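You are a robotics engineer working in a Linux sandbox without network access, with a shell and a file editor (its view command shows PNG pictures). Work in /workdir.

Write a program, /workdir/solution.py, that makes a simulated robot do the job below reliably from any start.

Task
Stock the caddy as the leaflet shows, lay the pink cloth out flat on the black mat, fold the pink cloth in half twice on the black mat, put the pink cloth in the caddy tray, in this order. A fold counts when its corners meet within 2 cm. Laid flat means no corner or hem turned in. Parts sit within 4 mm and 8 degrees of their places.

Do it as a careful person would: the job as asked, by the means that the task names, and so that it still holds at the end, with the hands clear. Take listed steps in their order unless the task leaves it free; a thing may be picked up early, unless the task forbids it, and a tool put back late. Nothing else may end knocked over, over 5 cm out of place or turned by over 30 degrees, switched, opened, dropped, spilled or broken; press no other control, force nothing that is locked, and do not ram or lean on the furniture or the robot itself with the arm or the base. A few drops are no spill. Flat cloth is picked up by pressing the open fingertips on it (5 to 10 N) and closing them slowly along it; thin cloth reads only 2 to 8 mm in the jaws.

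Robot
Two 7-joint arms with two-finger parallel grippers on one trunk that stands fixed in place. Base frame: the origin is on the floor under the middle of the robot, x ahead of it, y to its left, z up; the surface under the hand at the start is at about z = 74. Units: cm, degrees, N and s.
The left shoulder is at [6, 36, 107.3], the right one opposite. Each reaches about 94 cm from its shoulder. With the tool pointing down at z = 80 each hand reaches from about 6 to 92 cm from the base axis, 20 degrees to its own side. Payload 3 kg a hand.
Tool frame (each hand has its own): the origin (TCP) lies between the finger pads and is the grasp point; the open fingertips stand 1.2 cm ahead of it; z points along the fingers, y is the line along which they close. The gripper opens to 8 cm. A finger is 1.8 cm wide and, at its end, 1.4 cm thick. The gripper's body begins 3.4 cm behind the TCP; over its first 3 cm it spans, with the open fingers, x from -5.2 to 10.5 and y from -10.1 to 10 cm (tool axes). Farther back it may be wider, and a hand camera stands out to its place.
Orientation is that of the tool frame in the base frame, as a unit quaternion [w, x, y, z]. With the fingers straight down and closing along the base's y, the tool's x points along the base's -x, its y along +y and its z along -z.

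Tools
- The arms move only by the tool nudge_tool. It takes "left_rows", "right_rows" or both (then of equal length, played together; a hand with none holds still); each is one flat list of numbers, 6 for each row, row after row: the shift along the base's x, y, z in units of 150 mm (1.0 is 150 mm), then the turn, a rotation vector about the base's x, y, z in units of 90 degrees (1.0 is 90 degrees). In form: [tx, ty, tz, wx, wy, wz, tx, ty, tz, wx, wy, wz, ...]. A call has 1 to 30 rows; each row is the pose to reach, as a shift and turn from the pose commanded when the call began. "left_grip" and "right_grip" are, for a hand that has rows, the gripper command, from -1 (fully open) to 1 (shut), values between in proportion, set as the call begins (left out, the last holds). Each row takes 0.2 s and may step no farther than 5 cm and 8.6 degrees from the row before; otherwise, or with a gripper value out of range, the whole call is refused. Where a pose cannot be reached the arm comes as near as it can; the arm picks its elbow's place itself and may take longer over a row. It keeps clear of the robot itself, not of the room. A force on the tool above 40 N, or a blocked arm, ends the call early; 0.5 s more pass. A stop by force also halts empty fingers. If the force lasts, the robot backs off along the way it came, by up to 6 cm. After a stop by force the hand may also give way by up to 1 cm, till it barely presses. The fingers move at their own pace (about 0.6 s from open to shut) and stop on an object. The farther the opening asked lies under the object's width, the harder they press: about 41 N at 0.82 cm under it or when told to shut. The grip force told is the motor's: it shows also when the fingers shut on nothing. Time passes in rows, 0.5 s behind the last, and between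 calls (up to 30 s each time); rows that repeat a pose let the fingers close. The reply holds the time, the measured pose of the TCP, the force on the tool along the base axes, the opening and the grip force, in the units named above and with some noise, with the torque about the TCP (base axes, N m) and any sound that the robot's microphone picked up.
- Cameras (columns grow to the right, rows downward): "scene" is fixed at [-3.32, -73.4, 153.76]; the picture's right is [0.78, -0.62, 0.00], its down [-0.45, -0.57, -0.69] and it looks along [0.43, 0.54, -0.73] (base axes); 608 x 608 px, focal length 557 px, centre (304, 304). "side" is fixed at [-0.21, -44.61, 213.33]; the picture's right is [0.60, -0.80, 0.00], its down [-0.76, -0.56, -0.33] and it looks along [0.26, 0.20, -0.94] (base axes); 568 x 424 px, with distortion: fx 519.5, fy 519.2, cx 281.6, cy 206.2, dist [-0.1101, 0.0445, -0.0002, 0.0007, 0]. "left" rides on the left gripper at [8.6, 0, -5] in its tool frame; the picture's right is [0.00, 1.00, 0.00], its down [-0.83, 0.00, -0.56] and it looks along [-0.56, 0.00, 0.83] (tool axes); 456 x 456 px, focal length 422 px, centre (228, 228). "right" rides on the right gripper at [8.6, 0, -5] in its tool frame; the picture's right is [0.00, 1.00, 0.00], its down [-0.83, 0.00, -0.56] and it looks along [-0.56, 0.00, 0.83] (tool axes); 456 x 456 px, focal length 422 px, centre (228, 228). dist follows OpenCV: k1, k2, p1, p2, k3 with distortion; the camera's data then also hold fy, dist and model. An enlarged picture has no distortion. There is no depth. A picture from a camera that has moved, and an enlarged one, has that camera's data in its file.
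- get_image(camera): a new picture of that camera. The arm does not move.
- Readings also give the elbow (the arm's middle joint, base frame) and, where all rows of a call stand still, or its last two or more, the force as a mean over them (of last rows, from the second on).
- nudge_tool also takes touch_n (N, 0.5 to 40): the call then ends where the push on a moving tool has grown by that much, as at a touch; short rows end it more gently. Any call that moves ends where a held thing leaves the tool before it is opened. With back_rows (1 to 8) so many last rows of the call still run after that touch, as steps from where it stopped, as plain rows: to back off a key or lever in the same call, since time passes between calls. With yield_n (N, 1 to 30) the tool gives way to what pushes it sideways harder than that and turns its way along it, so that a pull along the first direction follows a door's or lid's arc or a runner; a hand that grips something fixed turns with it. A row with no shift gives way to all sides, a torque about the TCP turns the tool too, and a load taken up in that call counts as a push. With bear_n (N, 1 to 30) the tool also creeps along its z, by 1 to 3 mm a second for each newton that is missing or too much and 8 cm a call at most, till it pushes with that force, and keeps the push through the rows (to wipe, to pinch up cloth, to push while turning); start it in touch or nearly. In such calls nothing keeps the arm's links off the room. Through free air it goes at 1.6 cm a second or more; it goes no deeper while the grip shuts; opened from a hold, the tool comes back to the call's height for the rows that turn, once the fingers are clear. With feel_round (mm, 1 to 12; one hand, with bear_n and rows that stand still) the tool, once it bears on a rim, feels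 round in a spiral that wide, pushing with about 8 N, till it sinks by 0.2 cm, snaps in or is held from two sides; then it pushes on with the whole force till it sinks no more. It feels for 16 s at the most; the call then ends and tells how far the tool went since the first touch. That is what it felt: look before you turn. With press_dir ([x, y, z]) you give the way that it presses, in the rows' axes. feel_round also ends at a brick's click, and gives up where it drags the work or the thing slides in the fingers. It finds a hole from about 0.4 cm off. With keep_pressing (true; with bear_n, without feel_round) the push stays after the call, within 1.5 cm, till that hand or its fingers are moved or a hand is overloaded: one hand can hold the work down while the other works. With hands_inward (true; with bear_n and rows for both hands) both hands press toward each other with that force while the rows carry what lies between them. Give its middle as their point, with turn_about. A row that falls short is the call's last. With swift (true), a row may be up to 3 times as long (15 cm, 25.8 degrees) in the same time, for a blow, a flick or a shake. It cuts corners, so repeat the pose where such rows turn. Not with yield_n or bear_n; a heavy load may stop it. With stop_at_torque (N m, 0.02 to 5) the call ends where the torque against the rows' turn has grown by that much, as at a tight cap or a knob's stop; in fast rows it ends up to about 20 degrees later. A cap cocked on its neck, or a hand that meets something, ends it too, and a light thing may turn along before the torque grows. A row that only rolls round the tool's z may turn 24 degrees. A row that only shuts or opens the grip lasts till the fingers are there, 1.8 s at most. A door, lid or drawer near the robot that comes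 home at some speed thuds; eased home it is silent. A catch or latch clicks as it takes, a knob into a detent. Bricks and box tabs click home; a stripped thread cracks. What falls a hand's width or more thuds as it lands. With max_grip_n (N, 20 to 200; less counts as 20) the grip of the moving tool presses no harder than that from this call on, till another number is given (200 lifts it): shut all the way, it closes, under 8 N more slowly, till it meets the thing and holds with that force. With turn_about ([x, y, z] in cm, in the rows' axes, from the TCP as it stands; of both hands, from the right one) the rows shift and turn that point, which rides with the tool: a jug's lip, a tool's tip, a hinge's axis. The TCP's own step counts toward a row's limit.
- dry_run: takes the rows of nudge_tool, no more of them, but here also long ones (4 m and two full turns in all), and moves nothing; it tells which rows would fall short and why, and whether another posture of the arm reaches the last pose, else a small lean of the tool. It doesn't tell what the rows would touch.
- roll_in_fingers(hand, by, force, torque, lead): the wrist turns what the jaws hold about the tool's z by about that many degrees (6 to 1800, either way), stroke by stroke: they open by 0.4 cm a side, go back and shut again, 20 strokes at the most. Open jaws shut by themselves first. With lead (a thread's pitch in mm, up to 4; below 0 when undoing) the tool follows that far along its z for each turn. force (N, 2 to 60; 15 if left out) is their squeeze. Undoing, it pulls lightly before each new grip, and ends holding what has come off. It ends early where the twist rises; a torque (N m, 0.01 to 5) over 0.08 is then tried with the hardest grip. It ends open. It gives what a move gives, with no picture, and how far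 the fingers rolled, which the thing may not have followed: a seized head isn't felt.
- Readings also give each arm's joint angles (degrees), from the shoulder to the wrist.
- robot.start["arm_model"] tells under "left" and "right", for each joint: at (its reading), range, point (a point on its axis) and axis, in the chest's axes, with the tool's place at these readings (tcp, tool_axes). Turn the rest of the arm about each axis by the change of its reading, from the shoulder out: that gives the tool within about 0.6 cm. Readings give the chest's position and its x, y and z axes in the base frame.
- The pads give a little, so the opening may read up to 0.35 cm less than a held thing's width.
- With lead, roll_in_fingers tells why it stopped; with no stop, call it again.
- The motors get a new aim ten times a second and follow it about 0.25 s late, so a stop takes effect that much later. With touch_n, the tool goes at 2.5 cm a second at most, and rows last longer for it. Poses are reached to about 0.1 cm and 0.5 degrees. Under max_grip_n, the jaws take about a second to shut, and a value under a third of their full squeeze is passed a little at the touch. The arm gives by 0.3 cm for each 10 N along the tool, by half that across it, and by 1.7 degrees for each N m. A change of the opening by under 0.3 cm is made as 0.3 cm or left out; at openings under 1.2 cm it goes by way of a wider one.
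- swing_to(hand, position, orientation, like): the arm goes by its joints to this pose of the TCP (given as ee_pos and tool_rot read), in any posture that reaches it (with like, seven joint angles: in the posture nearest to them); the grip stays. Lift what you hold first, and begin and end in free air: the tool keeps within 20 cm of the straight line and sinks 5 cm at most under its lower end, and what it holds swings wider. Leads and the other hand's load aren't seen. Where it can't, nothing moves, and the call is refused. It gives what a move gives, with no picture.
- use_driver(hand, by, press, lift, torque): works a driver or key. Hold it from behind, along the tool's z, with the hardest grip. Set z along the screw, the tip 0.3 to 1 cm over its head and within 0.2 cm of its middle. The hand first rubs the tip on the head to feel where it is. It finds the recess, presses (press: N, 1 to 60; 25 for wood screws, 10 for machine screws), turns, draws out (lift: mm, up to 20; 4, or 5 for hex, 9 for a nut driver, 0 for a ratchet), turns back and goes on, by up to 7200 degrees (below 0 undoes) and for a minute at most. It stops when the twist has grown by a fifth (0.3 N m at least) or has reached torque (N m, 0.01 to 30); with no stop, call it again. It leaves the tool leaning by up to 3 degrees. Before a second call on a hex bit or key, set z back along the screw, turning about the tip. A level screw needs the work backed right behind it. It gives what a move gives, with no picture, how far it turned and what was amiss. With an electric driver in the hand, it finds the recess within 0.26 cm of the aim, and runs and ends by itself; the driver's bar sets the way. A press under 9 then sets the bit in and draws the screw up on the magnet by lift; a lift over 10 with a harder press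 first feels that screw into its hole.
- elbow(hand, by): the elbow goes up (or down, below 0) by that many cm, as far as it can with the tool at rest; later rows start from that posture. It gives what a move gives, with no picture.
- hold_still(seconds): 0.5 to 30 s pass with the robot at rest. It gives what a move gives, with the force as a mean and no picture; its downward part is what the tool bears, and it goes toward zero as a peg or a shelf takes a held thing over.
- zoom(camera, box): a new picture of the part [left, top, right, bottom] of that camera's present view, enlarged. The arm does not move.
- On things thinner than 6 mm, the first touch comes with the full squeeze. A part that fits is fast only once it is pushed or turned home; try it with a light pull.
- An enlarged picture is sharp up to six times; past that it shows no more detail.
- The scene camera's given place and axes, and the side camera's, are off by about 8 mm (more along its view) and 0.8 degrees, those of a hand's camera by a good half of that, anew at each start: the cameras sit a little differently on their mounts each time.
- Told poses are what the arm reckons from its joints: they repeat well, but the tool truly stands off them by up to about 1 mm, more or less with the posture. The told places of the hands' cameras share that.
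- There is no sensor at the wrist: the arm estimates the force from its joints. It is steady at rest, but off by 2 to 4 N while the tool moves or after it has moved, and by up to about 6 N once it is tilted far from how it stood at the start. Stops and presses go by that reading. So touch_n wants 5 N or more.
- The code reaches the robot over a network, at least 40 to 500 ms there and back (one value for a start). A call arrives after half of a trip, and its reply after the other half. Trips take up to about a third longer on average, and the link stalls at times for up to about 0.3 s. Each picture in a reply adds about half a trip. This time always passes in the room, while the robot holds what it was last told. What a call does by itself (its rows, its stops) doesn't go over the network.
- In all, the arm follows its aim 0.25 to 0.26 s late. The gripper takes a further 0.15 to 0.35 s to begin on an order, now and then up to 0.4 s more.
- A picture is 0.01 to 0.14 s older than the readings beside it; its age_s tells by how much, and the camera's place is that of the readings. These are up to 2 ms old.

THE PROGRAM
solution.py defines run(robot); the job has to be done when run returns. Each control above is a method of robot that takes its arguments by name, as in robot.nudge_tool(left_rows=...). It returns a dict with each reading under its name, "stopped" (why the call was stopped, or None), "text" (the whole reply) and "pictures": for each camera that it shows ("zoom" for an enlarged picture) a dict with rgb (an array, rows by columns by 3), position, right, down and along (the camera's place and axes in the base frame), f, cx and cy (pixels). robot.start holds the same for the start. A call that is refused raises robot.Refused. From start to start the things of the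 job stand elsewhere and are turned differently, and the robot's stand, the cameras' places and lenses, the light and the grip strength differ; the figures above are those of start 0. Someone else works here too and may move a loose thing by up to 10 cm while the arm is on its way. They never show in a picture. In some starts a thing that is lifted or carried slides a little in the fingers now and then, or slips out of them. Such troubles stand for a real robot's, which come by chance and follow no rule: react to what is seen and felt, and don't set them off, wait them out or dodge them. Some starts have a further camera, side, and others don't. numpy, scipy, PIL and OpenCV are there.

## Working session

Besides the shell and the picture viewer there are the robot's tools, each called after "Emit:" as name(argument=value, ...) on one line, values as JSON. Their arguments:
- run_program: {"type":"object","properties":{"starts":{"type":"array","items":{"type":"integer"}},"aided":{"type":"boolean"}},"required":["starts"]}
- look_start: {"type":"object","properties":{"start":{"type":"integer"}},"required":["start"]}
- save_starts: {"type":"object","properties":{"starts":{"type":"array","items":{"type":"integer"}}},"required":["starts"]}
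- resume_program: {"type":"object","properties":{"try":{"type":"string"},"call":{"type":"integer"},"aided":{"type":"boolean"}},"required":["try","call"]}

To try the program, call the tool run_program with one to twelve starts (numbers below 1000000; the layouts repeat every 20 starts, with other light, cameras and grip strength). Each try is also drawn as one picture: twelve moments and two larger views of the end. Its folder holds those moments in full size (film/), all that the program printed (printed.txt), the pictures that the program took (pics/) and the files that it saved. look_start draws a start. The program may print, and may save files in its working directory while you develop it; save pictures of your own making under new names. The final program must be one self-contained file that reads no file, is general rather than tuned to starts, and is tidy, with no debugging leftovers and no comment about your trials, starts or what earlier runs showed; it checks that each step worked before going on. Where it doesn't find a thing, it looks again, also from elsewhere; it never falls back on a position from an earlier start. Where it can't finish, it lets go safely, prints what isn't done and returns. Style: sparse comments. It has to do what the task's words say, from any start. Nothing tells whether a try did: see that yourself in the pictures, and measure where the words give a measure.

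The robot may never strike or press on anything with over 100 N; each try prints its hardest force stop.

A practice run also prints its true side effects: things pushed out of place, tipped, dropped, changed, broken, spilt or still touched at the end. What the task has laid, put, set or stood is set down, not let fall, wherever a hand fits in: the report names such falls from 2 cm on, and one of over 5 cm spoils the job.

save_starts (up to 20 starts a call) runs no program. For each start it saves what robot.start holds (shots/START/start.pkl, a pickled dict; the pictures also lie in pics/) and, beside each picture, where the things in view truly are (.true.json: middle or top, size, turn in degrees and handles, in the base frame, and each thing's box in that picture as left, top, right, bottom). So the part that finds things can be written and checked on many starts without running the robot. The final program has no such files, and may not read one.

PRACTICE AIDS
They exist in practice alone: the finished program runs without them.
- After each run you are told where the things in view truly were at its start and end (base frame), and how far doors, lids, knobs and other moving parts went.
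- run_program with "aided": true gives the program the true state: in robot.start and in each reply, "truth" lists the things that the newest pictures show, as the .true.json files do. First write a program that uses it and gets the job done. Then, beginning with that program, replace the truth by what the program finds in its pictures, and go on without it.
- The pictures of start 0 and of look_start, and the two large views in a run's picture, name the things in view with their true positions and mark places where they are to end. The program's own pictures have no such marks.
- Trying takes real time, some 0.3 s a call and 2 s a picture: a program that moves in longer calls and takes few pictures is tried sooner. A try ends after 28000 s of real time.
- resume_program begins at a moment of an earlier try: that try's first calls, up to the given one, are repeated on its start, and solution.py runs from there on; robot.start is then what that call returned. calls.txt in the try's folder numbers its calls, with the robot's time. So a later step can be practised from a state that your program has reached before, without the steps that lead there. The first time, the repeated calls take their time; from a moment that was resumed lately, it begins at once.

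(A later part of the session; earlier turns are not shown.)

```bash
cd /workdir && cat src2/f_hands.py src2/h_fold.py
```

```text
# ---------------------------------------------------------------- handling cloth

EMPTY = 0.13
LAY_RUN = (0.0, 3.5, 8.5, 19.5, 45.0)
LAY_HEIGHT = (3.4, 5.3, 8.8, 18.8, 46.0)
HAND_BODY = np.array([(x, y, -3.4) for x, half in ((-5.2, 10), (0, 10), (5.2, 10), (8, 4), (11, 3))
                      for y in np.linspace(-half, half, 7)])


def touching(xy, z, yaw, pitch):
    """The leaning pose whose fingertips come down with their lower edge at xy."""
    p = pose(xy, z, yaw, pitch)
    return shifted(p, *-attitude(p).apply([0.9 * np.clip(pitch / 4, -1, 1), 0, FINGERTIP])[:2])


def off_table(p):
    """The pose, raised as far as the hand's body needs."""
    return at_height(p, max(p[2], TABLE + 1.2 - attitude(p).apply(HAND_BODY)[:, 2].min()))


class Handler:
    """The ways of taking, carrying and putting down the cloth."""

    def __init__(self, bench):
        self.bench, self.arms, self.mat = bench, bench.arms, bench.mat
        self.holding = set()
        self.last_seen = self.mat.point(0, 25)

    def see(self, near=None, distance=50):
        """The whole cloth from above, with both hands free."""
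        if self.arms.aim[LEFT][1] - self.arms.aim[RIGHT][1] < 12:
            self.bench.rest(*HANDS)
        spots = [self.last_seen if near is None else near] + [self.mat.point(0, v) for v in (0, 35, -35)]
        for spot in spots:
            for extra in (0, 4, 10, 18):
                hand = min(HANDS, key=lambda h: norm(spot - SHOULDER[h][:2]) - 3 * SIDE[h])
                aside = self.bench.rest_pose(OTHER[hand])
                aside[1] = SIDE[hand] * min(SIDE[hand] * aside[1], SIDE[hand] * spot[1] - 42)
                self.bench.travel({hand: look_pose(hand, spot, TABLE, distance + extra, above=(7, 7)),
                                   OTHER[hand]: aside}, exact=False, opening=8)
                shape = Shape(self.bench.view(hand))
                if shape.area < 15:
                    break
                spot = self.last_seen = Box.around(shape.outline).centre
                if shape.whole or extra == 18:
                    return shape
        raise Failed("the pink cloth was not found")

    def see_tip(self, hand, near, direction):
        """The cloth's end in this direction, while the other hand holds it."""
        for _ in range(3):
            shape = Shape(self.bench.look(hand, near, TABLE, 34))
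            if shape.area < 15:
                near = near - 10 * direction
                continue
            near = shape.extreme(direction)
            if shape.plan.at(shape.in_view, near + 2 * direction):
                return shape, near
        raise Failed("the cloth's end was not seen")

    def press(self, hands, deeper=0.15):
        """Feels for the surface with each hand, then bears on it with a few newtons."""
        for hand in hands:
            start = self.arms.aim[hand]
            self.arms.move(hand, at_height(start, TABLE + 0.6), step=0.3, touch_n=5)
            self.arms.aim[hand] = at_height(start, self.arms.aim[hand][2])
        self.arms.follow({h: [shifted(self.arms.aim[h], dz=-deeper)] for h in hands})

    def shut(self, hands):
        """Fingers that judder on the mat stop the call and take the pressure off; they then press again, lightly."""
        start = {h: self.arms.aim[h] for h in hands}
        for _ in range(6):
            if not self.arms.set_opening(hands, 0, rows=2):
                break
            self.arms.follow({h: [at_height(start[h], max(start[h][2], self.arms.aim[h][2] - 0.11))] for h in hands})

    def pinch(self, grips, opening=PINCH_OPENING, height=TABLE + 3.2, over=CLEAR, lift=0.9):
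        self.bench.travel({h: at_height(p, height) for h, p in grips.items()}, height=over, opening=opening)
        missing = list(grips)
        for deeper in (0.15, 0.2, 0.25):
            self.press(missing, deeper)
            self.shut(missing)
            self.arms.follow({h: [shifted(self.arms.aim[h], dz=lift)] for h in missing})
            self.holding |= {h for h in missing if self.arms.width(h) >= EMPTY}
            missing = [h for h in missing if h not in self.holding]
            if not missing:
                return
            self.arms.follow({h: [shifted(self.arms.aim[h], dz=0.8)] for h in missing})
            self.arms.set_opening(missing, opening)
        raise Failed("the fingers did not get hold of the cloth")

    def carry(self, paths, step=3.0, **options):
        """Follows the paths, leaning the hands where the reach needs it, and checks that the cloth is still held."""
        paths = {h: [off_table(leaned(h, p)) for p in path] for h, path in paths.items()}
        stopped = self.arms.follow(paths, step=step, **options)
        if any(self.arms.width(h) < EMPTY - 0.03 for h in self.holding):
            raise Failed("the cloth slipped out of the fingers")
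        if stopped and "touch_n" not in options:
            raise Failed(stopped)
        return stopped

    def side_by_side(self, middle, gap, z, yaws):
        return {h: pose(middle + SIDE[h] * gap / 2 * self.mat.v, z, self.mat.yaw + yaws[h]) for h in HANDS}

    def gap(self):
        return norm(self.arms.aim[LEFT][:2] - self.arms.aim[RIGHT][:2])

    def stretch(self, middle, gap, most, z, yaws, pull=5):
        """Lifts the cloth with both hands and draws them apart till it is taut. Returns their distance."""
        start = self.side_by_side(middle, gap, z, yaws)
        rise = {h: at_height((self.arms.aim[h] * 3 + start[h]) / 4, (self.arms.aim[h][2] + z) / 2) for h in HANDS}
        self.carry({h: [rise[h], start[h]] for h in HANDS})
        taut = self.carry({h: [p] for h, p in self.side_by_side(middle, most, z, yaws).items()}, step=0.22, touch_n=pull)
        return self.gap() - (0.4 if taut else 0)

    def lay(self, ends, direction, length):
        """Draws the hanging cloth onto the table, the hands coming down to their ends along direction."""
        runs = [length] + [s for s in LAY_RUN[::-1] if s < length - 1]
        paths = {h: [at_height(shifted(end, *-direction * s), TABLE + np.interp(s, LAY_RUN, LAY_HEIGHT)) for s in runs]
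                 for h, end in ends.items()}
        top = {h: shifted(path[0], dz=3) for h, path in paths.items()}
        self.carry({h: [at_height(self.arms.aim[h], max(self.arms.aim[h][2], top[h][2] - 12)), top[h]] for h in ends})
        self.carry(paths, step=2.0)

    def release(self, hands=HANDS, opening=4.0):
        hands = [h for h in hands if h in self.holding]
        if hands:
            self.holding -= set(hands)
            self.arms.set_opening(hands, opening, rows=2)
            self.arms.follow({h: [shifted(self.arms.aim[h], dz=8)] for h in hands})

    def put_down(self):
        """After a mishap: sets down on the mat whatever is still held."""
        held = [h for h in self.holding if self.arms.width(h) >= EMPTY - 0.03]
        if len(held) == 1:
            hand = held[0]
            self.release([OTHER[hand]])
            self.bench.rest(OTHER[hand])
            goal = pose(self.mat.point(-6, 5), TABLE + 48, -60 * SIDE[hand])
            self.arms.move(hand, leaned(hand, at_height(self.arms.aim[hand], goal[2])), leaned(hand, goal), step=3)
        if held:
            self.arms.follow({h: [leaned(h, at_height(self.arms.aim[h], TABLE + 6))] for h in held}, step=2.5)
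            self.last_seen = np.mean([self.arms.aim[h][:2] for h in held], 0)
        self.release()

    def fetch(self, shape):
        """Brings the cloth back to the mat from the tray or from beside the caddy."""
        self.bench.locate_caddy()
        tray = self.bench.tray()
        spots = shape.plan.xy[shape.depth > min(2.5, 0.8 * shape.depth.max())][::7]
        free = [xy for xy in spots if (np.abs(tray.local(xy)) < (4, 5)).all() or not self.bench.in_caddy(xy, 6)]
        if not free:
            raise Failed("the cloth lies where the fingers cannot take it")
        spot = min(free, key=lambda xy: norm(xy - tray.centre))
        self.pinch({RIGHT: leaned(RIGHT, pose(spot, TABLE + 2, tray.yaw + 90), most=16, sideways=False)}, height=TABLE + 8)
        self.put_down()

    def beside_caddy(self, p):
        """The pose, leaned away from the parts in the caddy as far as the hand's body needs."""
        for lean in range(0, 23, 2):
            tipped = p + vec(0, 0, 0, 0, *heading(bearing(-self.mat.v) - p[3]) * lean)
            if not any(self.bench.in_caddy(xy, -0.3) for xy in (p[:3] + attitude(tipped).apply(HAND_BODY))[:, :2]):
                return tipped
        raise Failed("the caddy is in the way")

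    def fingertips_at(self, hand, xy):
        return self.beside_caddy(leaned(hand, pose(xy, TABLE + 1.7, self.mat.yaw), most=20, sideways=False))

    def slide(self, starts, ends):
        """Presses the shut fingertips on the cloth's leading hem and draws it over the mat."""
        goals = {h: self.fingertips_at(h, ends[h]) for h in HANDS}
        self.bench.travel({h: shifted(goals[h], *starts[h] - ends[h], 1.2) for h in HANDS}, opening=0)
        self.press(HANDS, 0.1)
        for _ in range(3):
            if not self.arms.follow({h: [at_height(goals[h], self.arms.aim[h][2])] for h in HANDS}, step=0.45, bear_n=6):
                break
        self.arms.follow({h: [shifted(self.arms.aim[h], dz=4)] for h in HANDS})

    def brush(self, hand, corner, outward):
        """Skims over the cloth toward a corner that has curled up."""
        end = self.fingertips_at(hand, corner + outward)
        start = shifted(end, *-9 * outward)
        self.bench.rest(OTHER[hand])
        self.bench.travel({hand: shifted(start, dz=1.8)}, opening=0)
        self.press([hand], -0.5)
        z = self.arms.aim[hand][2] - 0.42
        self.arms.move(hand, at_height(start, z), at_height(end, z), step=0.6)
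        self.arms.move(hand, shifted(self.arms.aim[hand], dz=4))


# ---------------------------------------------------------------- folding and stowing

# While a hanging fold is drawn out: the hands' distance from where they start, and their height over the table.
FOLD_WAY = ((0, 20.0), (0, 16.8), (5, 15.0), (10, 11.0), (16, 5.5), (20, 3.5))
FOLD_END = 2.7
# The hand's way into the tray: its distance from where it ends, and its height over the table.
STOW_WAY = ((15.5, 16.0), (13.5, 13.0), (7.5, 10.5), (2.5, 6.5), (0, 3.8))
SCOOP_OPENING = 6.5
# Raising the fin: the right hand's way back, its rise and its pitch; the left hand's way after it and its rise.
FIN_WAY = ((1, 2, 8, 0.5, 0), (2.5, 2.8, 5, 1.4, 0), (3.7, 3.3, 2, 2.2, 0.3), (3.7, 3.3, 2, 2.2, 0.9))


class Folder:
    """Folds by pinching both ends of the fold line, lifting till the halves hang together, and drawing them out."""

    def __init__(self, handler, home):
        self.do, self.arms, self.mat, self.home = handler, handler.arms, handler.mat, home
        self.bench = handler.bench
        self.P = dict(side=4.5, slant=28)

    def note(self, *what):
        pass

    def draw_out(self, start, end, thickness=0.0):
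        """Lays down what hangs between the hands, the point between them going from start to end."""
        held = {h: self.arms.aim[h] for h in HANDS}
        direction, span = unit(end - start), held[LEFT][:2] - held[RIGHT][:2]
        across = vec(-direction[1], direction[0])
        across *= np.sign(across @ span)
        turn = wrap(bearing(across) - bearing(span))
        way = [(start + run * direction, z) for run, z in FOLD_WAY] + [(end, FOLD_END)]
        paths = {h: [shifted(p, dz=9)] + [pose(xy + SIDE[h] * across * norm(span) / 2, TABLE + z + thickness, p[3] + turn, p[4])
                                          for xy, z in way] for h, p in held.items()}
        self.do.carry({h: path[:2] for h, path in paths.items()}, step=2.0)
        self.do.carry({h: path[2:] for h, path in paths.items()}, step=1.5)
        self.do.release()

    def fold_first(self, shape):
        near_right, far_right, far_left, near_left = shape.frame()
        ends = {-1: (near_left + near_right) / 2, 1: (far_left + far_right) / 2}
        line = unit(ends[1] - ends[-1])
        far = LEFT if shape.centre[1] > 0 else RIGHT
        grips = {}
        for hand, side in ((OTHER[far], -1), (far, 1)):
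            spot = ends[side] - side * 1.3 * line
            worst = pose(spot - SIDE[hand] * 8 * self.mat.v, TABLE + 2, bearing(line))
            grips[hand] = touching(spot, 0, bearing(line), 15 if side < 0 else leaned(hand, worst, 16, False)[4])
        self.bench.rest(*HANDS)
        self.do.pinch(grips)
        self.draw_out(self.home + 15 * self.mat.v, self.home - 6.5 * self.mat.v)
        shape = self.do.see(self.home, 42)
        self.note("fold1", shape, shape.frame(), shape.hem_lengths(), shape.shortfalls())
        if not shape.fills(CLOTH, CLOTH / 2, (1.5, 1.0)):
            raise Failed("the corners of the first fold do not meet")
        return shape

    def take_both_layers(self, fold, yaw):
        """A pinch bears on the upper layer alone, except at the fold. Held there and drawn back, both layers
        rise in a fin, which grows between the left fingertips at the hems."""
        out = heading(yaw)
        for inset in (-0.08, -0.25, 0.1):
            self.do.pinch({RIGHT: touching(fold + inset * out, 0, yaw, 16)}, opening=5, lift=0.1)
            if self.arms.width(RIGHT) > 0.29:
                break
            self.do.release(opening=5)
        else:
            raise Failed("the fingers did not get hold of the fold")
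        held, guide = self.arms.aim[RIGHT], touching(fold + 12.2 * out, TABLE + 3.5, yaw - 180, 14)
        self.bench.travel({LEFT: shifted(guide, *10 * out)}, opening=2.4)
        self.bench.travel({LEFT: guide}, height=guide[2])
        self.do.press([LEFT], -0.45)
        guide[2] = self.arms.aim[LEFT][2]
        self.note("beak", self.bench.view(LEFT))
        self.do.carry({RIGHT: [pose(held[:2] - back * out, held[2] + rise, yaw, pitch) for back, rise, pitch, _, _ in FIN_WAY],
                       LEFT: [shifted(guide, *-ahead * out, rise) for _, _, _, ahead, rise in FIN_WAY]}, step=0.6)
        self.note("inside", self.bench.view(LEFT))
        self.do.shut([LEFT])
        self.do.holding.add(LEFT)
        self.note("shut", self.bench.view(LEFT), self.arms.width(LEFT), self.arms.width(RIGHT))
        if self.arms.width(LEFT) < 0.33:
            raise Failed("the fingers did not get hold of both layers")
        left, right = self.arms.aim[LEFT], self.arms.aim[RIGHT]
        self.do.carry({LEFT: [pose(right[:2] + norm((left - right)[:3]) * out, right[2] + 1, yaw - 180, 14)],
                       RIGHT: [pose(right, right[2] + 1, yaw, 12)]}, step=1.0)

    def fold_second(self, shape):
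        near_right, far_right, far_left, near_left = frame = shape.frame()
        yaw = bearing(far_right - near_right + far_left - near_left) + 90
        self.bench.rest(*HANDS)
        self.take_both_layers(shape.hem_at(frame.mean(0) - 7.5 * heading(yaw), -heading(yaw)), yaw)
        x, y = self.mat.centre
        side = np.clip(9 - y, -1, 1.8)
        end = self.mat.point(max(-15, 41 - x), side)
        self.draw_out(self.mat.point(min(12, 77 - x), side), end, 0.2)
        shape = self.do.see(end + 6.5 * self.mat.u, 30)
        self.note("fold2", shape, shape.frame(), shape.hem_lengths(), shape.shortfalls())
        if not shape.fills(CLOTH / 2, CLOTH / 2, (1.6, 1.6)):
            raise Failed("the corners of the second fold do not meet")
        return shape

    def scoop(self, hem, yaw):
        """Takes all four hems: one finger slides under them along the mat while the other comes over the cloth."""
        def low_tip(opening, roll):
            return heading(roll) @ (FINGERTIP, opening / 2 + 1.4)

        inward = heading(yaw + 180)
        self.bench.travel({RIGHT: pose(hem + (SCOOP_OPENING / 2 - 0.5) * inward, TABLE + 4, yaw + 90, 0, 4)}, opening=SCOOP_OPENING)
        self.do.press([RIGHT], 0.12)
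        start = self.arms.aim[RIGHT]
        for opening in np.arange(SCOOP_OPENING - 0.7, 0.7, -0.7):
            roll = min(4 * (SCOOP_OPENING + 1.4) / (opening + 1.4), 8)
            z = start[2] + low_tip(opening, roll) - low_tip(SCOOP_OPENING, 4)
            self.arms.move(RIGHT, pose(start[:2] + (SCOOP_OPENING - opening) / 2 * inward, z, yaw + 90, 0, roll), opening=opening)
        self.do.shut([RIGHT])
        self.do.holding.add(RIGHT)
        held = self.arms.aim[RIGHT]
        self.note("scooped", self.arms.width(RIGHT))
        self.do.carry({RIGHT: [shifted(held, *run * inward, rise) for run, rise in ((2, 5), (7, 11), (11, 17), (11, 26))]}, step=1.8)

    def hangs_folded(self):
        """Had a layer been missed, the cloth would have come open and still reach the mat."""
        under = self.arms.aim[RIGHT][:2]
        self.bench.travel({LEFT: pose(under + 26 * self.mat.v, TABLE + 20, self.mat.yaw - 90, 20)}, opening=8)
        view = self.bench.view(LEFT)
        pink = view.sample(pink_mask(view), Plan(under, 6, 0.2).xy, CLOTH_LEVEL).mean()
        self.note("hang", view, pink)
        self.bench.rest(LEFT)
        return pink < 0.03

    def stow(self, shape):
        self.bench.locate_caddy()
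        tray, box = self.bench.tray(), Box.around(shape.outline)
        self.scoop(shape.hem_at(box.point(box.size[0] / 2, self.P['side']), box.u), box.yaw)
        if not self.hangs_folded():
            raise Failed("the cloth came open as it was lifted")
        end = tray.point(3.8, self.P['side'] - 0.5)
        way = [pose(end - run * heading(tray.yaw + self.P['slant']), TABLE + z, tray.yaw + 90) for run, z in STOW_WAY]
        self.do.carry({RIGHT: [at_height(self.arms.aim[RIGHT], TABLE + 31), at_height(way[0], TABLE + 31), way[0]]}, step=2.0)
        self.do.carry({RIGHT: way}, step=1.5)
        self.do.release(opening=3)
        self.do.last_seen = tray.centre
        shape = Shape(self.bench.look(RIGHT, tray.centre, TABLE, 32), TABLE + 1.2)
        if shape.area < 15:
            raise Failed("the cloth is not in the tray")
        self.note("tray", shape, shape.frame(), shape.hem_lengths(), tray.local(shape.frame()))
        if not 0.2 < shape.area / CLOTH ** 2 < 0.27 or np.abs(tray.local(shape.outline)).max() > tray.size[0] / 2 + 0.6:
            raise Failed("the cloth does not lie folded in the tray")
```

```bash
cd /workdir && cat src2/c_bench.py src2/d_stock.py src2/e_shape.py
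```

```text
# ---------------------------------------------------------------- the bench

CLEAR = TABLE + 17
REST_JOINTS = vec(-15, -32, 0, 148, 0, 65, -15)


class Bench:
    """Finds the mat and the caddy, and learns how the hand cameras sit."""

    def __init__(self, robot):
        self.arms = Arms(robot)
        self.mounts = {h: np.zeros(6) for h in HANDS}
        self.mat = self.caddy = None

    def view(self, hand):
        return View(self.arms.picture(hand), self.mounts[hand], self.arms.width(hand))

    def travel(self, goals, height=CLEAR, exact=True, **options):
        """Takes the hands to their goals by way of a safe height."""
        for last_try in (False, True):
            paths = {}
            for hand, goal in goals.items():
                start = self.arms.aim[hand]
                paths[hand] = [at_height(start, max(start[2], height)), at_height(goal, max(goal[2], height)), goal]
            keep = [k for k in range(3) if k == 1 or any(norm(p[k] - (p[1] if k else self.arms.aim[h])) > 0.01
                                                         for h, p in paths.items())]
            stopped = self.arms.follow({h: [p[k] for k in keep] for h, p in paths.items()}, **options)
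            if stopped != "out of reach" or last_try:
                break
            for hand in HANDS:
                self.arms.raise_elbow(hand)
        if stopped and exact:
            raise Failed(f"the hand did not get to its place: {stopped}")

    def look(self, hand, xy, z, distance, **options):
        self.travel({hand: look_pose(hand, xy, z, distance, **options)}, exact=False, opening=8)
        return self.view(hand)

    def rest_pose(self, hand):
        return pose((42, 46 * SIDE[hand]), 110)

    def rest(self, *hands):
        """Takes the hands out of the way, and back to their usual posture if the elbow has wandered."""
        self.travel({h: self.rest_pose(h) for h in hands}, exact=False, opening=8)
        for hand in hands:
            if np.abs(self.arms.reading[hand + "_joint angles"] - REST_JOINTS).max() > 15:
                self.arms.swing(hand, self.rest_pose(hand), REST_JOINTS)

    def survey(self):
        self.arms.follow({h: [at_height(self.arms.aim[h], 112), pose((46, y), 122, 0, -22)]
                          for h, y in ((LEFT, 14), (RIGHT, -28))}, opening=8)
        views = [(h, self.view(h)) for h in HANDS]
        mat, whole = find_mat([v for _, v in views])
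        for spot in (vec(65, 0), vec(55, 30), vec(55, -40), vec(75, 20), vec(75, -20)):
            if whole:
                break
            spot = spot if mat is None else (mat.centre * 3 + spot) / 4
            hand = LEFT if spot[1] > 0 else RIGHT
            self.rest(OTHER[hand])
            views.append((hand, self.look(hand, spot, TABLE, 58)))
            mat, whole = find_mat([v for _, v in views])
        if not whole:
            raise Failed("the black mat was not found")
        self.mat = mat
        for spread in (0, 3):
            views += self.corner_views(spread)
            self.mat, self.mounts, error = calibrate(views, mat, self.mounts)
            if error < 0.08:
                return
        raise Failed("the hand cameras could not be lined up with the mat")

    def corner_views(self, spread):
        """Both hands look at the mat's near corners from several sides and heights."""
        views = []
        for yaw, distance, pitch in ((-60, 32, None), (-60, 0, 0), (0, 22, None), (60, 0, 0), (60, 32, None), (0, 46, None)):
            goals = {}
            for hand in HANDS:
                corner = self.mat.point(-self.mat.size[0] / 2, SIDE[hand] * self.mat.size[1] / 2)
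                spot = corner + vec(5 + spread, SIDE[hand])
                if pitch is None:
                    goals[hand] = look_pose(hand, spot, TABLE, max(distance, 28), yaw)
                else:
                    goals[hand] = pose(spot - 6 * heading(yaw) + vec(3, 0), CLEAR + 2, yaw, pitch)
            if goals[LEFT][1] - goals[RIGHT][1] > 30:
                self.travel(goals, exact=False)
                views += [(h, self.view(h)) for h in HANDS]
        return views

    def locate_caddy(self):
        self.rest(LEFT)
        guess = self.mat.point(0, -self.mat.size[1]) if self.caddy is None else self.caddy.centre
        for offset in ((-6, 0), (0, -15), (10, 10), (-15, 15)):
            view = self.look(RIGHT, guess + offset, TABLE, 54)
            box, whole = find_caddy(view)
            if whole:
                self.caddy = box
                return view
            guess = guess if box is None else box.centre
        raise Failed("the caddy was not found")

    def in_caddy(self, xy, margin=0.0):
        return bool((np.abs(self.caddy.local(xy)) < self.caddy.size / 2 + margin).all())

    def tray(self):
        return Box(self.caddy.point(0, -2.7), self.caddy.yaw, (18.6, 18.6))


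# ---------------------------------------------------------------- stocking the caddy

HOLE_FLOOR = TABLE + 0.7


class Stocker:
    """Stands each part in the hole of its size, in the leaflet's order, with the right hand."""

    def __init__(self, bench):
        self.bench, self.arms = bench, bench.arms
        self.places, self.holes = {}, {}

    def run(self):
        self.overview()
        for part in PARTS:
            for _ in range(6):
                try:
                    self.stock(part)
                    break
                except Failed as trouble:
                    print(f"{part.name}: {trouble}; trying again")
                    self.arms.set_opening([RIGHT], min(8, part.diameter + 2), rows=2)
                    self.overview()
            else:
                raise Failed(f"the {part.name} is not in the caddy")

    def overview(self):
        view = self.bench.locate_caddy()
        for part in PARTS:
            hole = find_hole(view, self.bench.caddy.centre, part.hole, 15)
            if hole is not None:
                self.holes[part] = hole
            places = self.loose(view, part)
            if places:
                self.places[part] = places[0]
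        self.last_overview = view

    def loose(self, view, part):
        return [xy for xy, _ in find_part(view, part) if not self.bench.in_caddy(xy)]

    def look_down(self, xy, z, yaw=0.0):
        return self.bench.look(RIGHT, xy, z, 23, yaw=yaw, above=(0, 20))

    def stock(self, part):
        if part not in self.holes:
            raise Failed("its hole was not seen")
        view = self.look_down(self.holes[part], DECK + 2)
        if self.seated(view, part):
            return
        hole = find_hole(view, self.holes[part], part.hole, 2.0)
        if hole is None:
            raise Failed("its hole is not where it was")
        self.holes[part] = hole
        self.pick(part, *self.locate(part))
        self.insert(part)
        if not self.seated(self.look_down(hole, DECK + 2), part):
            raise Failed("it does not stand in its hole")
        self.places[part] = hole

    def seated(self, view, part):
        return any(match > 0.5 and norm(xy - self.holes[part]) < 0.7 for xy, match in find_part(view, part, HOLE_FLOOR))

    def candidates(self, part):
        yield from self.loose(self.last_overview, part)[:3]
        for u, v in ((-16, 0), (-12, -22), (-12, 22), (5, -24), (8, 20)):
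            yield from self.loose(self.bench.look(RIGHT, self.bench.caddy.point(u, v), TABLE, 44), part)[:2]

    def locate(self, part):
        """Where the part stands, seen from straight above, and the yaw to take it with."""
        for xy in self.candidates(part):
            for _ in range(3):
                yaw = self.grasp_yaw(part, xy)
                view = self.look_down(xy, TABLE + part.height - 2, yaw)
                found = [(p, match) for p, match in find_part(view, part) if match > 0.3 and not self.bench.in_caddy(p)]
                if not found:
                    break
                xy, match = found[0]
                if norm(xy - view.place[:2]) < 1.2:
                    if match > 0.62:
                        return xy, yaw
                    break
        raise Failed("it was not found standing")

    def neighbours(self, part):
        return [(xy, other) for other, xy in self.places.items() if other != part]

    def grasp_yaw(self, part, xy):
        """The yaw nearest to straight ahead at which the fingers keep clear of the other parts."""
        def room(yaw):
            tips = [xy + side * (part.diameter / 2 + d) * heading(yaw + 90) for side in (-1, 1) for d in (1.5, 3)]
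            return min([2.2] + [norm(t - q) - other.diameter / 2 for t in tips for q, other in self.neighbours(part)])
        return max(range(-45, 135, 15), key=lambda yaw: room(yaw) - abs(yaw) / 300)

    def pick(self, part, xy, yaw):
        grasp = pose(xy, TABLE + part.grip, yaw)
        self.bench.travel({RIGHT: at_height(grasp, TABLE + 15)}, height=TABLE + 15, opening=part.diameter + 2)
        if not any(norm(p - xy) < 1.1 for p, _ in find_part(self.bench.view(RIGHT), part)):
            raise Failed("it has been moved")
        self.arms.settle(RIGHT)
        if self.arms.move(RIGHT, grasp, step=1.0, touch_n=6):
            raise Failed("the fingers met something on the way down")
        self.arms.set_opening([RIGHT], 0, rows=3)
        if abs(self.arms.width(RIGHT) - part.diameter) > 0.5:
            raise Failed(f"the jaws closed to {self.arms.width(RIGHT)} cm")

    def check_hold(self, part):
        if self.arms.width(RIGHT) < part.diameter - 0.6:
            raise Failed("it slipped out of the fingers")

    def insert(self, part):
        start, hole = self.arms.aim[RIGHT], self.holes[part]
        way = np.linspace(start[:2], hole, 30)
        tops = [HOLE_FLOOR + other.height for q, other in self.neighbours(part)
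                if np.linalg.norm(way - q, axis=1).min() < 5.5]
        height = max(tops + [DECK]) + 1.5 + part.grip
        self.bench.travel({RIGHT: pose(hole, DECK + 0.7 + part.grip, self.bench.caddy.yaw)}, height=height, step=3)
        self.check_hold(part)
        self.arms.settle(RIGHT)
        bottom = HOLE_FLOOR + part.grip
        self.arms.move(RIGHT, at_height(self.arms.aim[RIGHT], bottom - 0.5), step=0.3, touch_n=6)
        for radius in (4, 8):
            if self.arms.aim[RIGHT][2] < bottom + 1.2:
                break
            self.arms.move(RIGHT, self.arms.aim[RIGHT], bear_n=10, feel_round=radius)
            self.check_hold(part)
        self.arms.set_opening([RIGHT], part.diameter + 1.2, rows=2)


# ---------------------------------------------------------------- the cloth in pictures

CLOTH = 30.0
CLOTH_LEVEL = MAT_TOP + 0.1
PINCH_OPENING = 4.5


def pink_mask(view):
    red, green, blue = cv2.split(view.smooth)
    excess, share = red - green, (red - green) / (red + green + 8)
    pink = view.hue_mask(295, 358, 0.14) & (excess > 14)
    if pink.sum() < 200:
        return np.zeros_like(pink)
    nearby = cv2.dilate(excess, np.ones((7, 7), np.uint8))
    coloured = cv2.dilate((share > 0.55 * np.median(share[pink])).astype(np.uint8), np.ones((5, 5), np.uint8)) > 0
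    return coloured & (excess > np.maximum(0.3 * nearby, 7)) & (blue > 0.93 * green) & view.clear


class Shape:
    """The cloth's outline as one view shows it."""

    def __init__(self, view, level=CLOTH_LEVEL):
        self.view = view
        self.plan = plan = Plan(view.ground(view.centre, level), 42, 0.1)
        outlines = plan.outlines(plan.opened(view.sample(pink_mask(view), plan.xy, level) > 0.5, 0.1))
        self.area = signed_area(outlines[0]) if outlines else 0.0
        if self.area < 15:
            return
        self.outline = outlines[0]
        cells = np.round((self.outline - plan.origin)[:, ::-1] / plan.cell).astype(np.int32)
        self.mask = cv2.fillPoly(np.zeros(plan.xy.shape[:2], np.uint8), [cells], 1)
        self.depth = cv2.distanceTransform(self.mask, cv2.DIST_L2, 5) * plan.cell
        self.centre = plan.xy[self.mask > 0].mean(0)
        self.in_view = cv2.erode(view.sees(plan.xy, level).astype(np.uint8), plan.disc(0.5))
        self.whole = plan.at(self.in_view, self.outline).all()

    def extreme(self, direction):
        along = self.outline @ unit(direction)
        return self.outline[along > along.max() - 0.12].mean(0)

    def inward(self, tip, radius=6.0):
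        near = (self.mask > 0) & (np.linalg.norm(self.plan.xy - tip, axis=2) < radius)
        return bearing(self.plan.xy[near].mean(0) - tip)

    def tips(self):
        """The outline's pointed places, those that stick out most first."""
        points = self.outline
        ahead, behind = np.roll(points, -35, 0) - points, np.roll(points, 35, 0) - points
        angle = np.degrees(np.arctan2(cross(ahead, behind), (ahead * behind).sum(1))) % 360
        sharp = np.flatnonzero((angle == ndimage.minimum_filter1d(angle, 50, mode="wrap")) & (angle < 135))
        reach = {k: norm(points[k] - self.centre) + 0.3 * points[k][1] - max(angle[k] - 95, 0) / 8 for k in sharp}
        return [points[k] for k in sorted(reach, key=reach.get, reverse=True)] + [self.centre]

    def room(self, spots, yaw):
        """How far inside the outline the edges of both open fingertips come down, for a pinch at each spot."""
        return np.array([self.plan.at(self.depth, spots + side * (PINCH_OPENING / 2 + 0.5) * heading(yaw + 90)
                                      + edge * heading(yaw)) for side in (-1, 1) for edge in (-0.45, 0.45)])

    def pinch_near(self, tip, yaw):
        """The place near tip where both fingertips come down on cloth, or astride a narrow end."""
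        spots = Plan(tip, 6, 0.15).xy.reshape(-1, 2)
        middle, distance = self.plan.at(self.depth, spots), np.linalg.norm(spots - tip, axis=1)
        cost = np.abs(distance - 3.3) + 5 * np.maximum(distance - 4.2, 0) - 1.5 * np.minimum(middle, 1.5)
        return spots[np.argmin(cost + 1.5 * np.maximum(0.4 - self.room(spots, yaw), 0).sum(0))]

    def pinch_inside(self, corner, yaw):
        """The place nearest to the corner where both fingertips are well on the cloth."""
        spots = Plan(corner, 9, 0.1).xy.reshape(-1, 2)
        short = np.maximum(0.9 - self.room(spots, yaw).min(0), 0)
        return spots[np.argmin(np.linalg.norm(spots - corner, axis=1) + 30 * short)]

    def corners(self, box):
        """The outermost points toward the box's near right, far right, far left and near left."""
        return np.array([self.extreme(a * box.u + b * box.v) for a, b in ((-1, -1), (1, -1), (1, 1), (-1, 1))])

    def hem_at(self, point, outward):
        """Where the line through point in this direction leaves the cloth."""
        line = point + np.outer(np.arange(-8, 8, 0.05), outward)
        inside = np.flatnonzero(self.plan.at(self.mask, line))
        return line[inside[-1]] if len(inside) else point

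    def frame(self):
        """Where straight lines through the four hems meet, in the order of corners()."""
        box = Box.around(self.outline)
        points, normals, levels = self.outline - box.centre, [], []
        for normal, _, half in box.sides():
            tangent = vec(-normal[1], normal[0])
            hem = points[(np.abs(points @ tangent) < 0.7 * half) & (points @ normal > 0)]
            slope, level = np.polyfit(hem @ tangent, hem @ normal, 1) if len(hem) > 9 else (0, 0)
            normals.append(normal - slope * tangent)
            levels.append(level)
        return np.array([box.centre + np.linalg.lstsq([normals[k], normals[k + 1]], [levels[k], levels[k + 1]], rcond=None)[0]
                         for k in (-2, -1, 0, 1)])

    def hem_lengths(self):
        """Of the right, far, left and near hem."""
        frame = self.frame()
        return np.linalg.norm(np.roll(frame, -1, 0) - frame, axis=1)

    def shortfalls(self):
        """How far the cloth stays short of each corner of its frame."""
        return np.array([0.0 if self.plan.at(self.mask, c) else np.linalg.norm(self.outline - c, axis=1).min()
                         for c in self.frame()])

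    def fills(self, length, width, tolerances):
        """Whether the cloth makes a rectangle of this length (along x) and width."""
        errors = np.abs(self.hem_lengths() - (length, width, length, width))
        return bool((errors < np.tile(tolerances, 2)).all() and abs(self.area / (length * width) - 1) < 0.12)
```

```bash
cd /workdir && cat src2/g_spread.py src2/t_dev.py src2/t_run.py src2/t_x.py src2/t_x_stow.py src2/t_air.py src2/t_stock.py; cat x.sh xs.sh
```

```text
# ---------------------------------------------------------------- laying the cloth flat

class Spreader:
    """Opens the crumpled cloth and lays it flat on the mat."""

    def __init__(self, handler):
        self.do, self.arms, self.mat = handler, handler.arms, handler.mat
        x, y = self.mat.centre
        self.home = self.mat.point(-1.8, 1.8)
        self.work = vec(max(45, x - 10), np.clip(0, y + 7, y + 22))
        self.near_end = self.mat.point(min(max(-16, 35 - x), 48.5 - x), 6)
        self.far_end = self.mat.point(14.5, 4.2)

    def note(self, *what):
        pass

    def run(self):
        """Returns the cloth's outline once it lies flat."""
        shape, rounds = self.do.see(), 0
        self.note("pile", shape)
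        for _ in range(14):
            try:
                if self.mat.local(shape.centre)[1] < -20:
                    self.do.fetch(shape)
                    shape = self.do.see()
                if rounds >= 3 or not self.can_take(shape, -1):
                    rounds = 0
                    self.open_out(shape)
                else:
                    self.lay_again(shape, -1)
                rounds += 1
                shape = self.do.see(self.near_end + 12 * self.mat.u)
                self.note("toward", shape, shape.corners(self.mat))
                if self.can_take(shape, 1):
                    self.lay_again(shape, 1)
                    shape = self.smooth(self.do.see(self.home + 4 * self.mat.u, 44))
                    if self.is_flat(shape):
                        return shape
            except Failed as trouble:
                print(f"cloth: {trouble}; trying again")
                self.note("FAILED", trouble)
                self.do.put_down()
                shape = self.do.see()
                self.note("after", shape)
        raise Failed("the cloth does not lie flat")

    def is_flat(self, shape):
        on_mat = (np.abs(self.mat.local(shape.outline)) < self.mat.size / 2 + 0.2).all()
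        return (on_mat and shape.area > 0.955 * CLOTH ** 2 and shape.hem_lengths().min() > CLOTH - 1
                and shape.shortfalls().max() < 1.4)

    def take_tip(self, shape, tips):
        """Pinches one of the tips with the left hand. Returns the yaw at which the cloth trails to the right."""
        for tip in tips:
            inward = shape.inward(tip)
            yaw = wrap(inward + 35, 180) - 35
            grip = leaned(LEFT, pose(shape.pinch_near(tip, yaw), TABLE + 1.5, yaw), most=16, sideways=False)
            if stretch_of(LEFT, grip) < 70.5 and self.mat.local(grip[:2])[1] > -10:
                self.do.pinch({LEFT: grip}, height=TABLE + 7)
                return self.mat.yaw + (-90 if abs(wrap(yaw - inward)) < 90 else 70)
        raise Failed("no end of the cloth is in reach")

    def hold_diagonal(self, shape):
        """Hung by one corner, the cloth trails the opposite one; hung by any other point, it trails some corner."""
        tips, end = shape.tips(), self.work + 21 * self.mat.v
        for _ in range(4):
            self.do.bench.rest(RIGHT)
            yaw = self.take_tip(shape, tips)
            self.do.lay({LEFT: pose(end, 0, yaw)}, self.mat.v, 41)
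            shape, tip = self.do.see_tip(RIGHT, end - 31 * self.mat.v, -self.mat.v)
            self.note("kite", shape, tip, norm(tip - end))
            if norm(tip - end) > 31:
                turn = np.clip(shape.inward(tip), 60, 120)
                grip = self.do.beside_caddy(pose(shape.pinch_near(tip, turn), 0, turn))
                self.do.pinch({RIGHT: grip}, height=TABLE + 4)
                return {LEFT: yaw - self.mat.yaw, RIGHT: 90}
            self.do.release()
            tips = [tip] + shape.tips()
        raise Failed("two opposite corners were not found")

    def open_out(self, shape):
        """The taut diagonal is laid as a triangle; its upper apex and one end of the diagonal are then neighbours."""
        yaws = self.hold_diagonal(shape)
        u, v = self.mat.u, self.mat.v
        apex = self.work - 7 * u + 3 * v
        gap = self.do.stretch(apex, self.do.gap() - 3, 37, TABLE + 29, yaws, pull=8)
        self.note("diagonal", gap)
        if gap < 31:
            raise Failed("the hands do not hold opposite corners")
        ends = self.do.side_by_side(apex + 22 * u, gap, 0, yaws)
        ends[RIGHT][4] = 15
        self.do.lay(ends, u, 24)
        self.do.release([LEFT])
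        shape, tip = self.do.see_tip(LEFT, apex + 5 * u + 4 * v, -u)
        self.note("triangle", shape, tip)
        yaw = np.clip(shape.inward(tip), -30, 10)
        grip = pose(shape.pinch_near(tip, yaw), TABLE + 9, yaw)
        self.do.bench.travel({LEFT: shifted(grip, *12 * v)})
        self.do.pinch({LEFT: grip}, height=TABLE + 4, over=TABLE + 7)
        yaws = {LEFT: -50, RIGHT: 50}
        gap = self.do.stretch(self.near_end + 15 * u, 20, 28, TABLE + 36, yaws)
        self.note("edge", gap)
        self.do.lay(self.do.side_by_side(self.near_end, gap, 0, yaws), -u, 28)
        self.do.release()

    def corner_grips(self, shape, way):
        """Pinches at the two far corners (way 1) or the two near ones (way -1)."""
        corners = dict(zip((RIGHT, LEFT), shape.corners(self.mat)[[1, 2] if way > 0 else [0, 3]]))
        turn = np.clip(wrap(bearing(corners[LEFT] - corners[RIGHT]) - 90), -25, 25)
        yaws = {h: turn - 90 * SIDE[h] for h in HANDS}
        return {h: pose(shape.pinch_inside(corners[h], yaws[h]), TABLE + 1.5, yaws[h]) for h in HANDS}

    def can_take(self, shape, way):
        grips = self.corner_grips(shape, way)
        return (shape.area > 0.6 * CLOTH ** 2 and grips[LEFT][1] - grips[RIGHT][1] > 18
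                and all(22 < stretch_of(h, p) < 71 and self.mat.local(p[:2])[0] < 12.5 for h, p in grips.items()))

    def lay_again(self, shape, way):
        """Takes two corners and draws the cloth out behind them, away from the robot or toward it."""
        self.do.pinch({h: self.do.beside_caddy(p) for h, p in self.corner_grips(shape, way).items()})
        yaws, end, direction = {LEFT: -90, RIGHT: 90}, self.far_end if way > 0 else self.near_end, way * self.mat.u
        gap = self.do.stretch(end - 16 * direction, min(self.do.gap(), 26) - 1, 28, TABLE + 33, yaws)
        self.note("edge", gap)
        ends = self.do.side_by_side(end, gap, 0, yaws)
        for hand in HANDS:
            ends[hand][5] = 18 * SIDE[hand] * (way > 0)
        self.do.lay(ends, direction, 28)
        self.do.release()

    def draw_home(self, shape):
        """Draws the cloth to its place by the near hem, which unrolls what is tucked under the far one."""
        right, _, _, left = shape.frame()
        along = unit(left - right)
        outward = vec(-along[1], along[0])
        starts = {h: shape.hem_at((left + right) / 2 + SIDE[h] * 11.5 * along, outward) - 2.2 * outward for h in HANDS}
        self.do.slide(starts, {h: self.home - (CLOTH / 2 - 1.8) * self.mat.u + SIDE[h] * 11.5 * self.mat.v for h in HANDS})

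    def smooth(self, shape):
        self.note("away", shape, shape.frame(), shape.hem_lengths(), shape.shortfalls())
        for _ in range(2):
            lengths, near_hem = shape.hem_lengths(), self.mat.local(shape.frame()[[0, 3]])[:, 0].mean()
            if self.is_flat(shape) or shape.area < 0.8 * CLOTH ** 2 or lengths[3] < CLOTH - 2 or near_hem < -15.8:
                break
            self.draw_home(shape)
            shape = self.do.see(self.home, 44)
            self.note("drawn", shape, self.mat.local(shape.frame()), shape.hem_lengths(), shape.shortfalls())
        curled = shape.frame()[shape.shortfalls() > 0.9]
        if len(curled) and shape.hem_lengths().min() > CLOTH - 1:
            for corner in curled:
                self.do.brush(LEFT if corner[1] > shape.centre[1] else RIGHT, corner, unit(corner - shape.centre))
            shape = self.do.see(self.home, 44)
            self.note("brushed", shape, self.mat.local(shape.frame()), shape.hem_lengths(), shape.shortfalls())
        return shape

import pickle, time, os, traceback
np.set_printoptions(precision=1,suppress=True,linewidth=200)
LOG=open('log.txt','w')
def log(*a):
    LOG.write(' '.join(str(round(float(x),2)) if isinstance(x,(float,np.floating)) else str(x).replace('\n','') for x in a)+'\n'); LOG.flush()
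class Spy:
    def __init__(s,r):
        s.r=r; s.start=r.start; s.Refused=r.Refused; s.T={t['name']:t for t in r.start.get('truth',[])}; s.t=r.start.get('time',0); s.n=0; s.k=0; s.j={}
        if 'left_ee_pos' not in s.start: s.start=r.hold_still(seconds=0.5); s.n+=1
    def __getattr__(s,n):
        f=getattr(s.r,n)
        def g(**k):
            o=f(**k); s.n+=1
            for t in o.get('truth',[]): s.T[t['name']]=t
            s.t=o.get('time',s.t)
            if o.get('stopped') and ('touch_n' not in k or '40 N' in o['stopped'] or 'left the' in o['stopped']): log('   !',s.t,o['stopped'][:75],[f.name for f in traceback.extract_stack()[-7:-3]],[(o[h+'_ee_pos'],o[h+'_width']) for h in HANDS if h in o['stopped'][:40]])
            if n in('swing_to','elbow'): log('   ~',s.t,n,k['hand'],np.round(s.j.get(k['hand']+'_joint angles',0)).tolist(),np.round(o[k['hand']+'_joint angles']).tolist())
            if 'left_elbow' in o: s.j=o
            if 'feel_round' in k: log('   feel',o['text'].split('time:')[0][:200],o['right_ee_pos'])
            return o
        return g
    def cloth(s):
        c=s.T.get('pink cloth')
        if not c: return None
        q=np.array(c['own_corners']); d=np.linalg.norm(q[:,None]-q,axis=2)
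        return (q.round(1).tolist(),c['lies_open'],c['top_z'],np.sort(d[np.triu_indices(4,1)])[[1,5]].round(1).tolist())
    def note(s,tag,*w):
        rest=[]
        for x in w:
            if isinstance(x,(Shape,View)):
                v=x.view if isinstance(x,Shape) else x
                im=v.rgb.clip(0,255).astype(np.uint8)[...,::-1].copy()
                for y in w:
                    if isinstance(y,np.ndarray) and y.shape[-1]==2:
                        for p in v.project(y.reshape(-1,2),74.4): cv2.circle(im,tuple(int(t) for t in p),3,(0,255,255),1)
                c=s.T.get('pink cloth')
                if c:
                    for i,q in enumerate(c['own_corners']):
                        p=v.project(vec(*q[:2]),q[2]); cv2.drawMarker(im,tuple(int(t) for t in np.clip(p,-999,999)),(255,255,0),cv2.MARKER_CROSS,6)
                cv2.imwrite(f'n{s.k:02d}_{tag}.png',im); pickle.dump((v.__dict__|{'smooth':None,'hsv':None,'rgb':v.rgb.astype(np.uint8)},c),open(f'n{s.k:02d}_{tag}.pkl','wb')); s.k+=1
                if isinstance(x,Shape): rest.append(f'area {x.area/900:.3f}')
            else: rest.append(x)
        log(f'[{s.n}] {s.t:.0f}',tag,*rest,'|',s.cloth())
def setup(robot,stock=True):
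    R=Spy(robot); B=Bench(R)
    of=B.arms.follow
    def follow(paths,**k):
        r=of(paths,**k)
        for h in paths:
            j=np.array(B.arms.reading[h+'_joint angles']); lo=np.array([-164,-99,-164,6,-164,-33,-209 if h==LEFT else -119]); hi=np.array([164,99,164,174,164,179,119 if h==LEFT else 209])
            if (np.minimum(j-lo,hi-j)<4).any() and R.t>getattr(B,'warned',0)+15: B.warned=R.t; log('   ! limit',R.t,h,j.round(0).tolist(),B.arms.aim[h].round(0).tolist())
        if r=='out of reach': log('   ! reach',R.t,{h:(p[-1].round(0).tolist(),B.arms.aim[h].round(0).tolist(),round(stretch_of(h,p[-1])),B.arms.reading[h+'_joint angles']) for h,p in paths.items()})
        return r
    B.arms.follow=follow
    st=STATES.get(f"{robot.start.get('time',0):.1f}")
    if st: B.mat=Box(*st['mat']); B.caddy=Box(*st['caddy']); B.mounts={h:np.array(m) for h,m in st['mounts'].items()}
    else:
        B.survey()
        if stock and R.start.get('time',0)<5: Stocker(B).run()
        else: B.locate_caddy()
    log('STATE',repr(dict(mat=(B.mat.centre.tolist(),float(B.mat.yaw),B.mat.size.tolist()),caddy=(B.caddy.centre.tolist(),float(B.caddy.yaw),B.caddy.size.tolist()),mounts={h:m.tolist() for h,m in B.mounts.items()})))
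    H=Handler(B); op=H.pinch
    def pinch(g,**k):
        try: op(g,**k)
        finally: log('   pinch',{h:(B.arms.aim[h].round(1).tolist(),B.arms.width(h)) for h in g})
    H.pinch=pinch
    return R,B,H
VARS=[{}]
def run(robot):
    try:
        R,B,H=setup(robot,STOCK)
        S=Spreader(H); S.note=R.note; F=Folder(H,S.home); F.note=R.note
        k=int(abs(B.mounts[LEFT][3])*1000)%len(VARS); F.P.update(VARS[k]); log('VAR',k,VARS[k])
        for _ in range(2):
            sh=S.run()
            try:
                F.stow(F.fold_second(F.fold_first(sh))); log('DONE',R.t); break
            except Failed as e:
                log('FAILED',e); H.put_down()
        B.rest(*HANDS)
    except Failed as e: print('FAILED',e); log('FAILED',e)
STOCK=False
def rel(R,tag):
    q=np.array(R.T['pink cloth']['own_corners'])[[1,0,3,2]]; log(tag,(q-q.mean(0)).T,q.mean(0),R.cloth()[1:])
def run(robot):
    try:
        R,B,H=setup(robot,False); A=B.arms; u,v=B.mat.u,B.mat.v; F=Folder(H,None)
        sh=H.see(B.mat.point(0,2),42)
        a,b,c,d=fr=sh.frame(); yaw=bearing(b-a+c-d)+90; out=heading(yaw)
        B.rest(LEFT); F.note=lambda t,*w: (rel(R,'z '+t),R.note(t,*w))
        F.take_both_layers(sh.hem_at(fr.mean(0)-7.5*out,-out),yaw)
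        held={h:A.aim[h] for h in HANDS}; gap=H.gap(); start=B.mat.point(12,1.8)
        def go(way,step):
            H.carry({h:[pose(start-run*u+SIDE[h]*gap/2*v,TABLE+z,-90*SIDE[h],p[4],r*SIDE[h]) for run,z,r in way] for h,p in held.items()},step=step)
        H.carry({h:[shifted(p,dz=9)] for h,p in held.items()},step=2); go([(0,20.2,0)],2)
        def look(tag): A.picture('scene'); rel(R,tag)
        look('HANG')
        go(P['way'],1.5); look('HANG end'); log('z',A.aim[LEFT],A.aim[RIGHT])
        H.release(opening=P['ro'])
        sh=H.see(B.mat.point(-4,2),30); R.note('level',sh,sh.hem_lengths()); rel(R,'LAID')
    except Failed as e: print('FAILED',e); log('FAILED',e)
P=dict(ro=4,way=((0,17,0),(5,15.2,0),(10,11.2,10),(16,5.7,30),(20,4.0,30),(23,3.5,30)))
def rel(R,tag):
    q=np.array(R.T['pink cloth']['own_corners']); log(tag,(q-q.mean(0)).T,q.mean(0),R.cloth()[1:])
def run(robot):
    try:
        R,B,H=setup(robot,False); A=B.arms; u,v=B.mat.u,B.mat.v; F=Folder(H,None)
        sh=H.see(B.mat.point(-4,2),30); rel(R,'LAID0')
        tray,box=B.tray(),Box.around(sh.outline); hem=sh.hem_at(box.point(box.size[0]/2,P['side']),box.u)
        B.travel({LEFT:pose(hem-2.5*u+(19-P['side'])*v,TABLE+6,-90,22)},opening=8)
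        F.note=lambda *w: (R.note('side',B.view(LEFT),*w),B.rest(LEFT))
        globals()['SCOOP_OPENING']=P['o']
        F.scoop(hem,box.yaw)
        end=tray.point(P['end'],P['side']-0.5)
        way=[pose(end-run*heading(tray.yaw+P['slant']),TABLE+z,tray.yaw+90,0,P['roll']*(run<5)) for run,z in STOW_WAY[:-1]+((0,P['z']),)]
        H.carry({RIGHT:[at_height(A.aim[RIGHT],TABLE+31),at_height(way[0],TABLE+31),way[0]]},step=2.0)
        H.carry({RIGHT:way},step=1.5); H.release(opening=P['ro'])
        def side(tag):
            B.travel({RIGHT:pose(tray.point(3,12),TABLE+9,-90,10)},opening=8); R.note('side',B.view(RIGHT)); rel(R,tag)
        side('LAID')
        for pats in P['pats']:
            for x,y in pats:
                B.travel({RIGHT:pose(tray.point(x,y),TABLE+6,90)},opening=P['po'],height=TABLE+8); H.press([RIGHT],0.11); A.wait(0.5); A.move(RIGHT,at_height(A.aim[RIGHT],TABLE+6))
            side('LAID pat')
        sh=Shape(B.look(RIGHT,tray.centre,TABLE,32),TABLE+1.2); R.note('level',sh)
    except Failed as e: print('FAILED',e); log('FAILED',e); rel(R,'LAID')
P=dict(side=4.5,slant=28,o=6.5,end=3.0,z=3.8,ro=3,roll=0,po=0,pats=(((3.5,4.5),(3.5,0)),((6,5.5),)))
import re
def run(robot):
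    B=Bench(robot); A=B.arms; B.rest(*HANDS)
    for (x,y) in ((53,-23),(53,-13),(48,-8),(58,-13),(48,2),(58,-8),(68,12),(53,17)):
       res=[]; s,e=min(12,77-x),max(-15,41-x)
       for p0,pl,gd,sv in ((16,14,10.9,0),(16,18,10.9,0),(16,22,10.9,0),(12,18,10.9,0),(8,18,10.9,0),(16,18,10.9,4),(16,18,11.9,0)):
        xx=x-1.8; yy=y+sv-5.5; way=[(s-r,z) for r,z in FOLD_WAY]+[(e,2.7)]; g=12.6
        R=[pose((xx,yy),91,90,p0)]+[pose((xx,yy),75.8,90,p0)]*3+[pose((xx,yy-b),75.8+z,90,min(p,p0)) for b,z,p,_,_ in FIN_WAY]+[pose((xx,yy-3.7),80,90,12),pose((xx,yy-3.7),89,90,12)]+[leaned(RIGHT,pose((x+r,y+1.8-g/2),74+z,90,12)) for r,z in way]
        L=[B.rest_pose(LEFT),pose((xx,yy+gd+10),91,-90,pl),pose((xx,yy+gd+10),77.5,-90,pl),pose((xx,yy+gd),76.1,-90,pl)]+[pose((xx,yy+gd-a),76.1+z,-90,pl) for _,_,_,a,z in FIN_WAY]+[pose((xx,yy-3.7+g),80,-90,pl),pose((xx,yy-3.7+g),89,-90,pl)]+[leaned(LEFT,pose((x+r,y+1.8+g/2),74+z,-90,pl)) for r,z in way]
        try: t=robot.dry_run(left_rows=A._rows(LEFT,L),right_rows=A._rows(RIGHT,R))['text']
        except Exception as ex: t=str(ex)
        res.append('ok' if 'every row' in t else ';'.join(h[0]+r.replace(' ','') for h,r in re.findall(r'(left|right) hand would fall short: row ([\d, ]+)',t)) or t[:50])
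       print(x,y,res)
def run(robot):
    R=Spy(robot); B=Bench(R)
    try:
        B.survey()
        m=R.T['black mat']['top'][:2]
        print(R.t,'mat',B.mat.centre-m,B.mat.size,round(B.mat.yaw,2),B.mounts)
        S=Stocker(B)
        names=dict(zip(PARTS,('spray bottle','glue stick','oil dropper','tube of nozzle needles')))
        op,oi=S.pick,S.insert
        def pick(p,xy,yaw):
            e=xy-R.T[names[p]]['centre'][:2]; op(p,xy,yaw); print(R.t,p.name,'err',e,'yaw',yaw,'w',B.arms.width(RIGHT),'off',(B.arms.measured(RIGHT)-B.arms.aim[RIGHT]))
        def ins(p):
            oi(p); print(R.t,'   in',B.arms.measured(RIGHT)[:3]-vec(*S.holes[p],HOLE_FLOOR+p.grip))
        S.pick,S.insert=pick,ins
        S.run()
    except Failed as e: print('FAILED',e)
#!/bin/bash
# x.sh try:call 'python dict update'
cd /workdir; cp src2/t_x.py /tmp/x.py; echo "P.update($2); log('P',dict($2))" >> /tmp/x.py; ./mk2.sh /tmp/x.py $1
#!/bin/bash
cd /workdir; n=${1:-1}; rs=$(ls runs | tail -$n); for r in $rs; do echo "== $r"; grep -E "^P |HANG|LAID|FAILED|!|^z|pinch|shut|fold1" runs/$r/log.txt | cut -c1-200; done; rm -f v/m.png; python3 v/notes.py $(echo $rs | tr ' ' ',') "${2:-inside|down|shut|level|hang|side}" ${3:-6} ${4:-300}; date
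```

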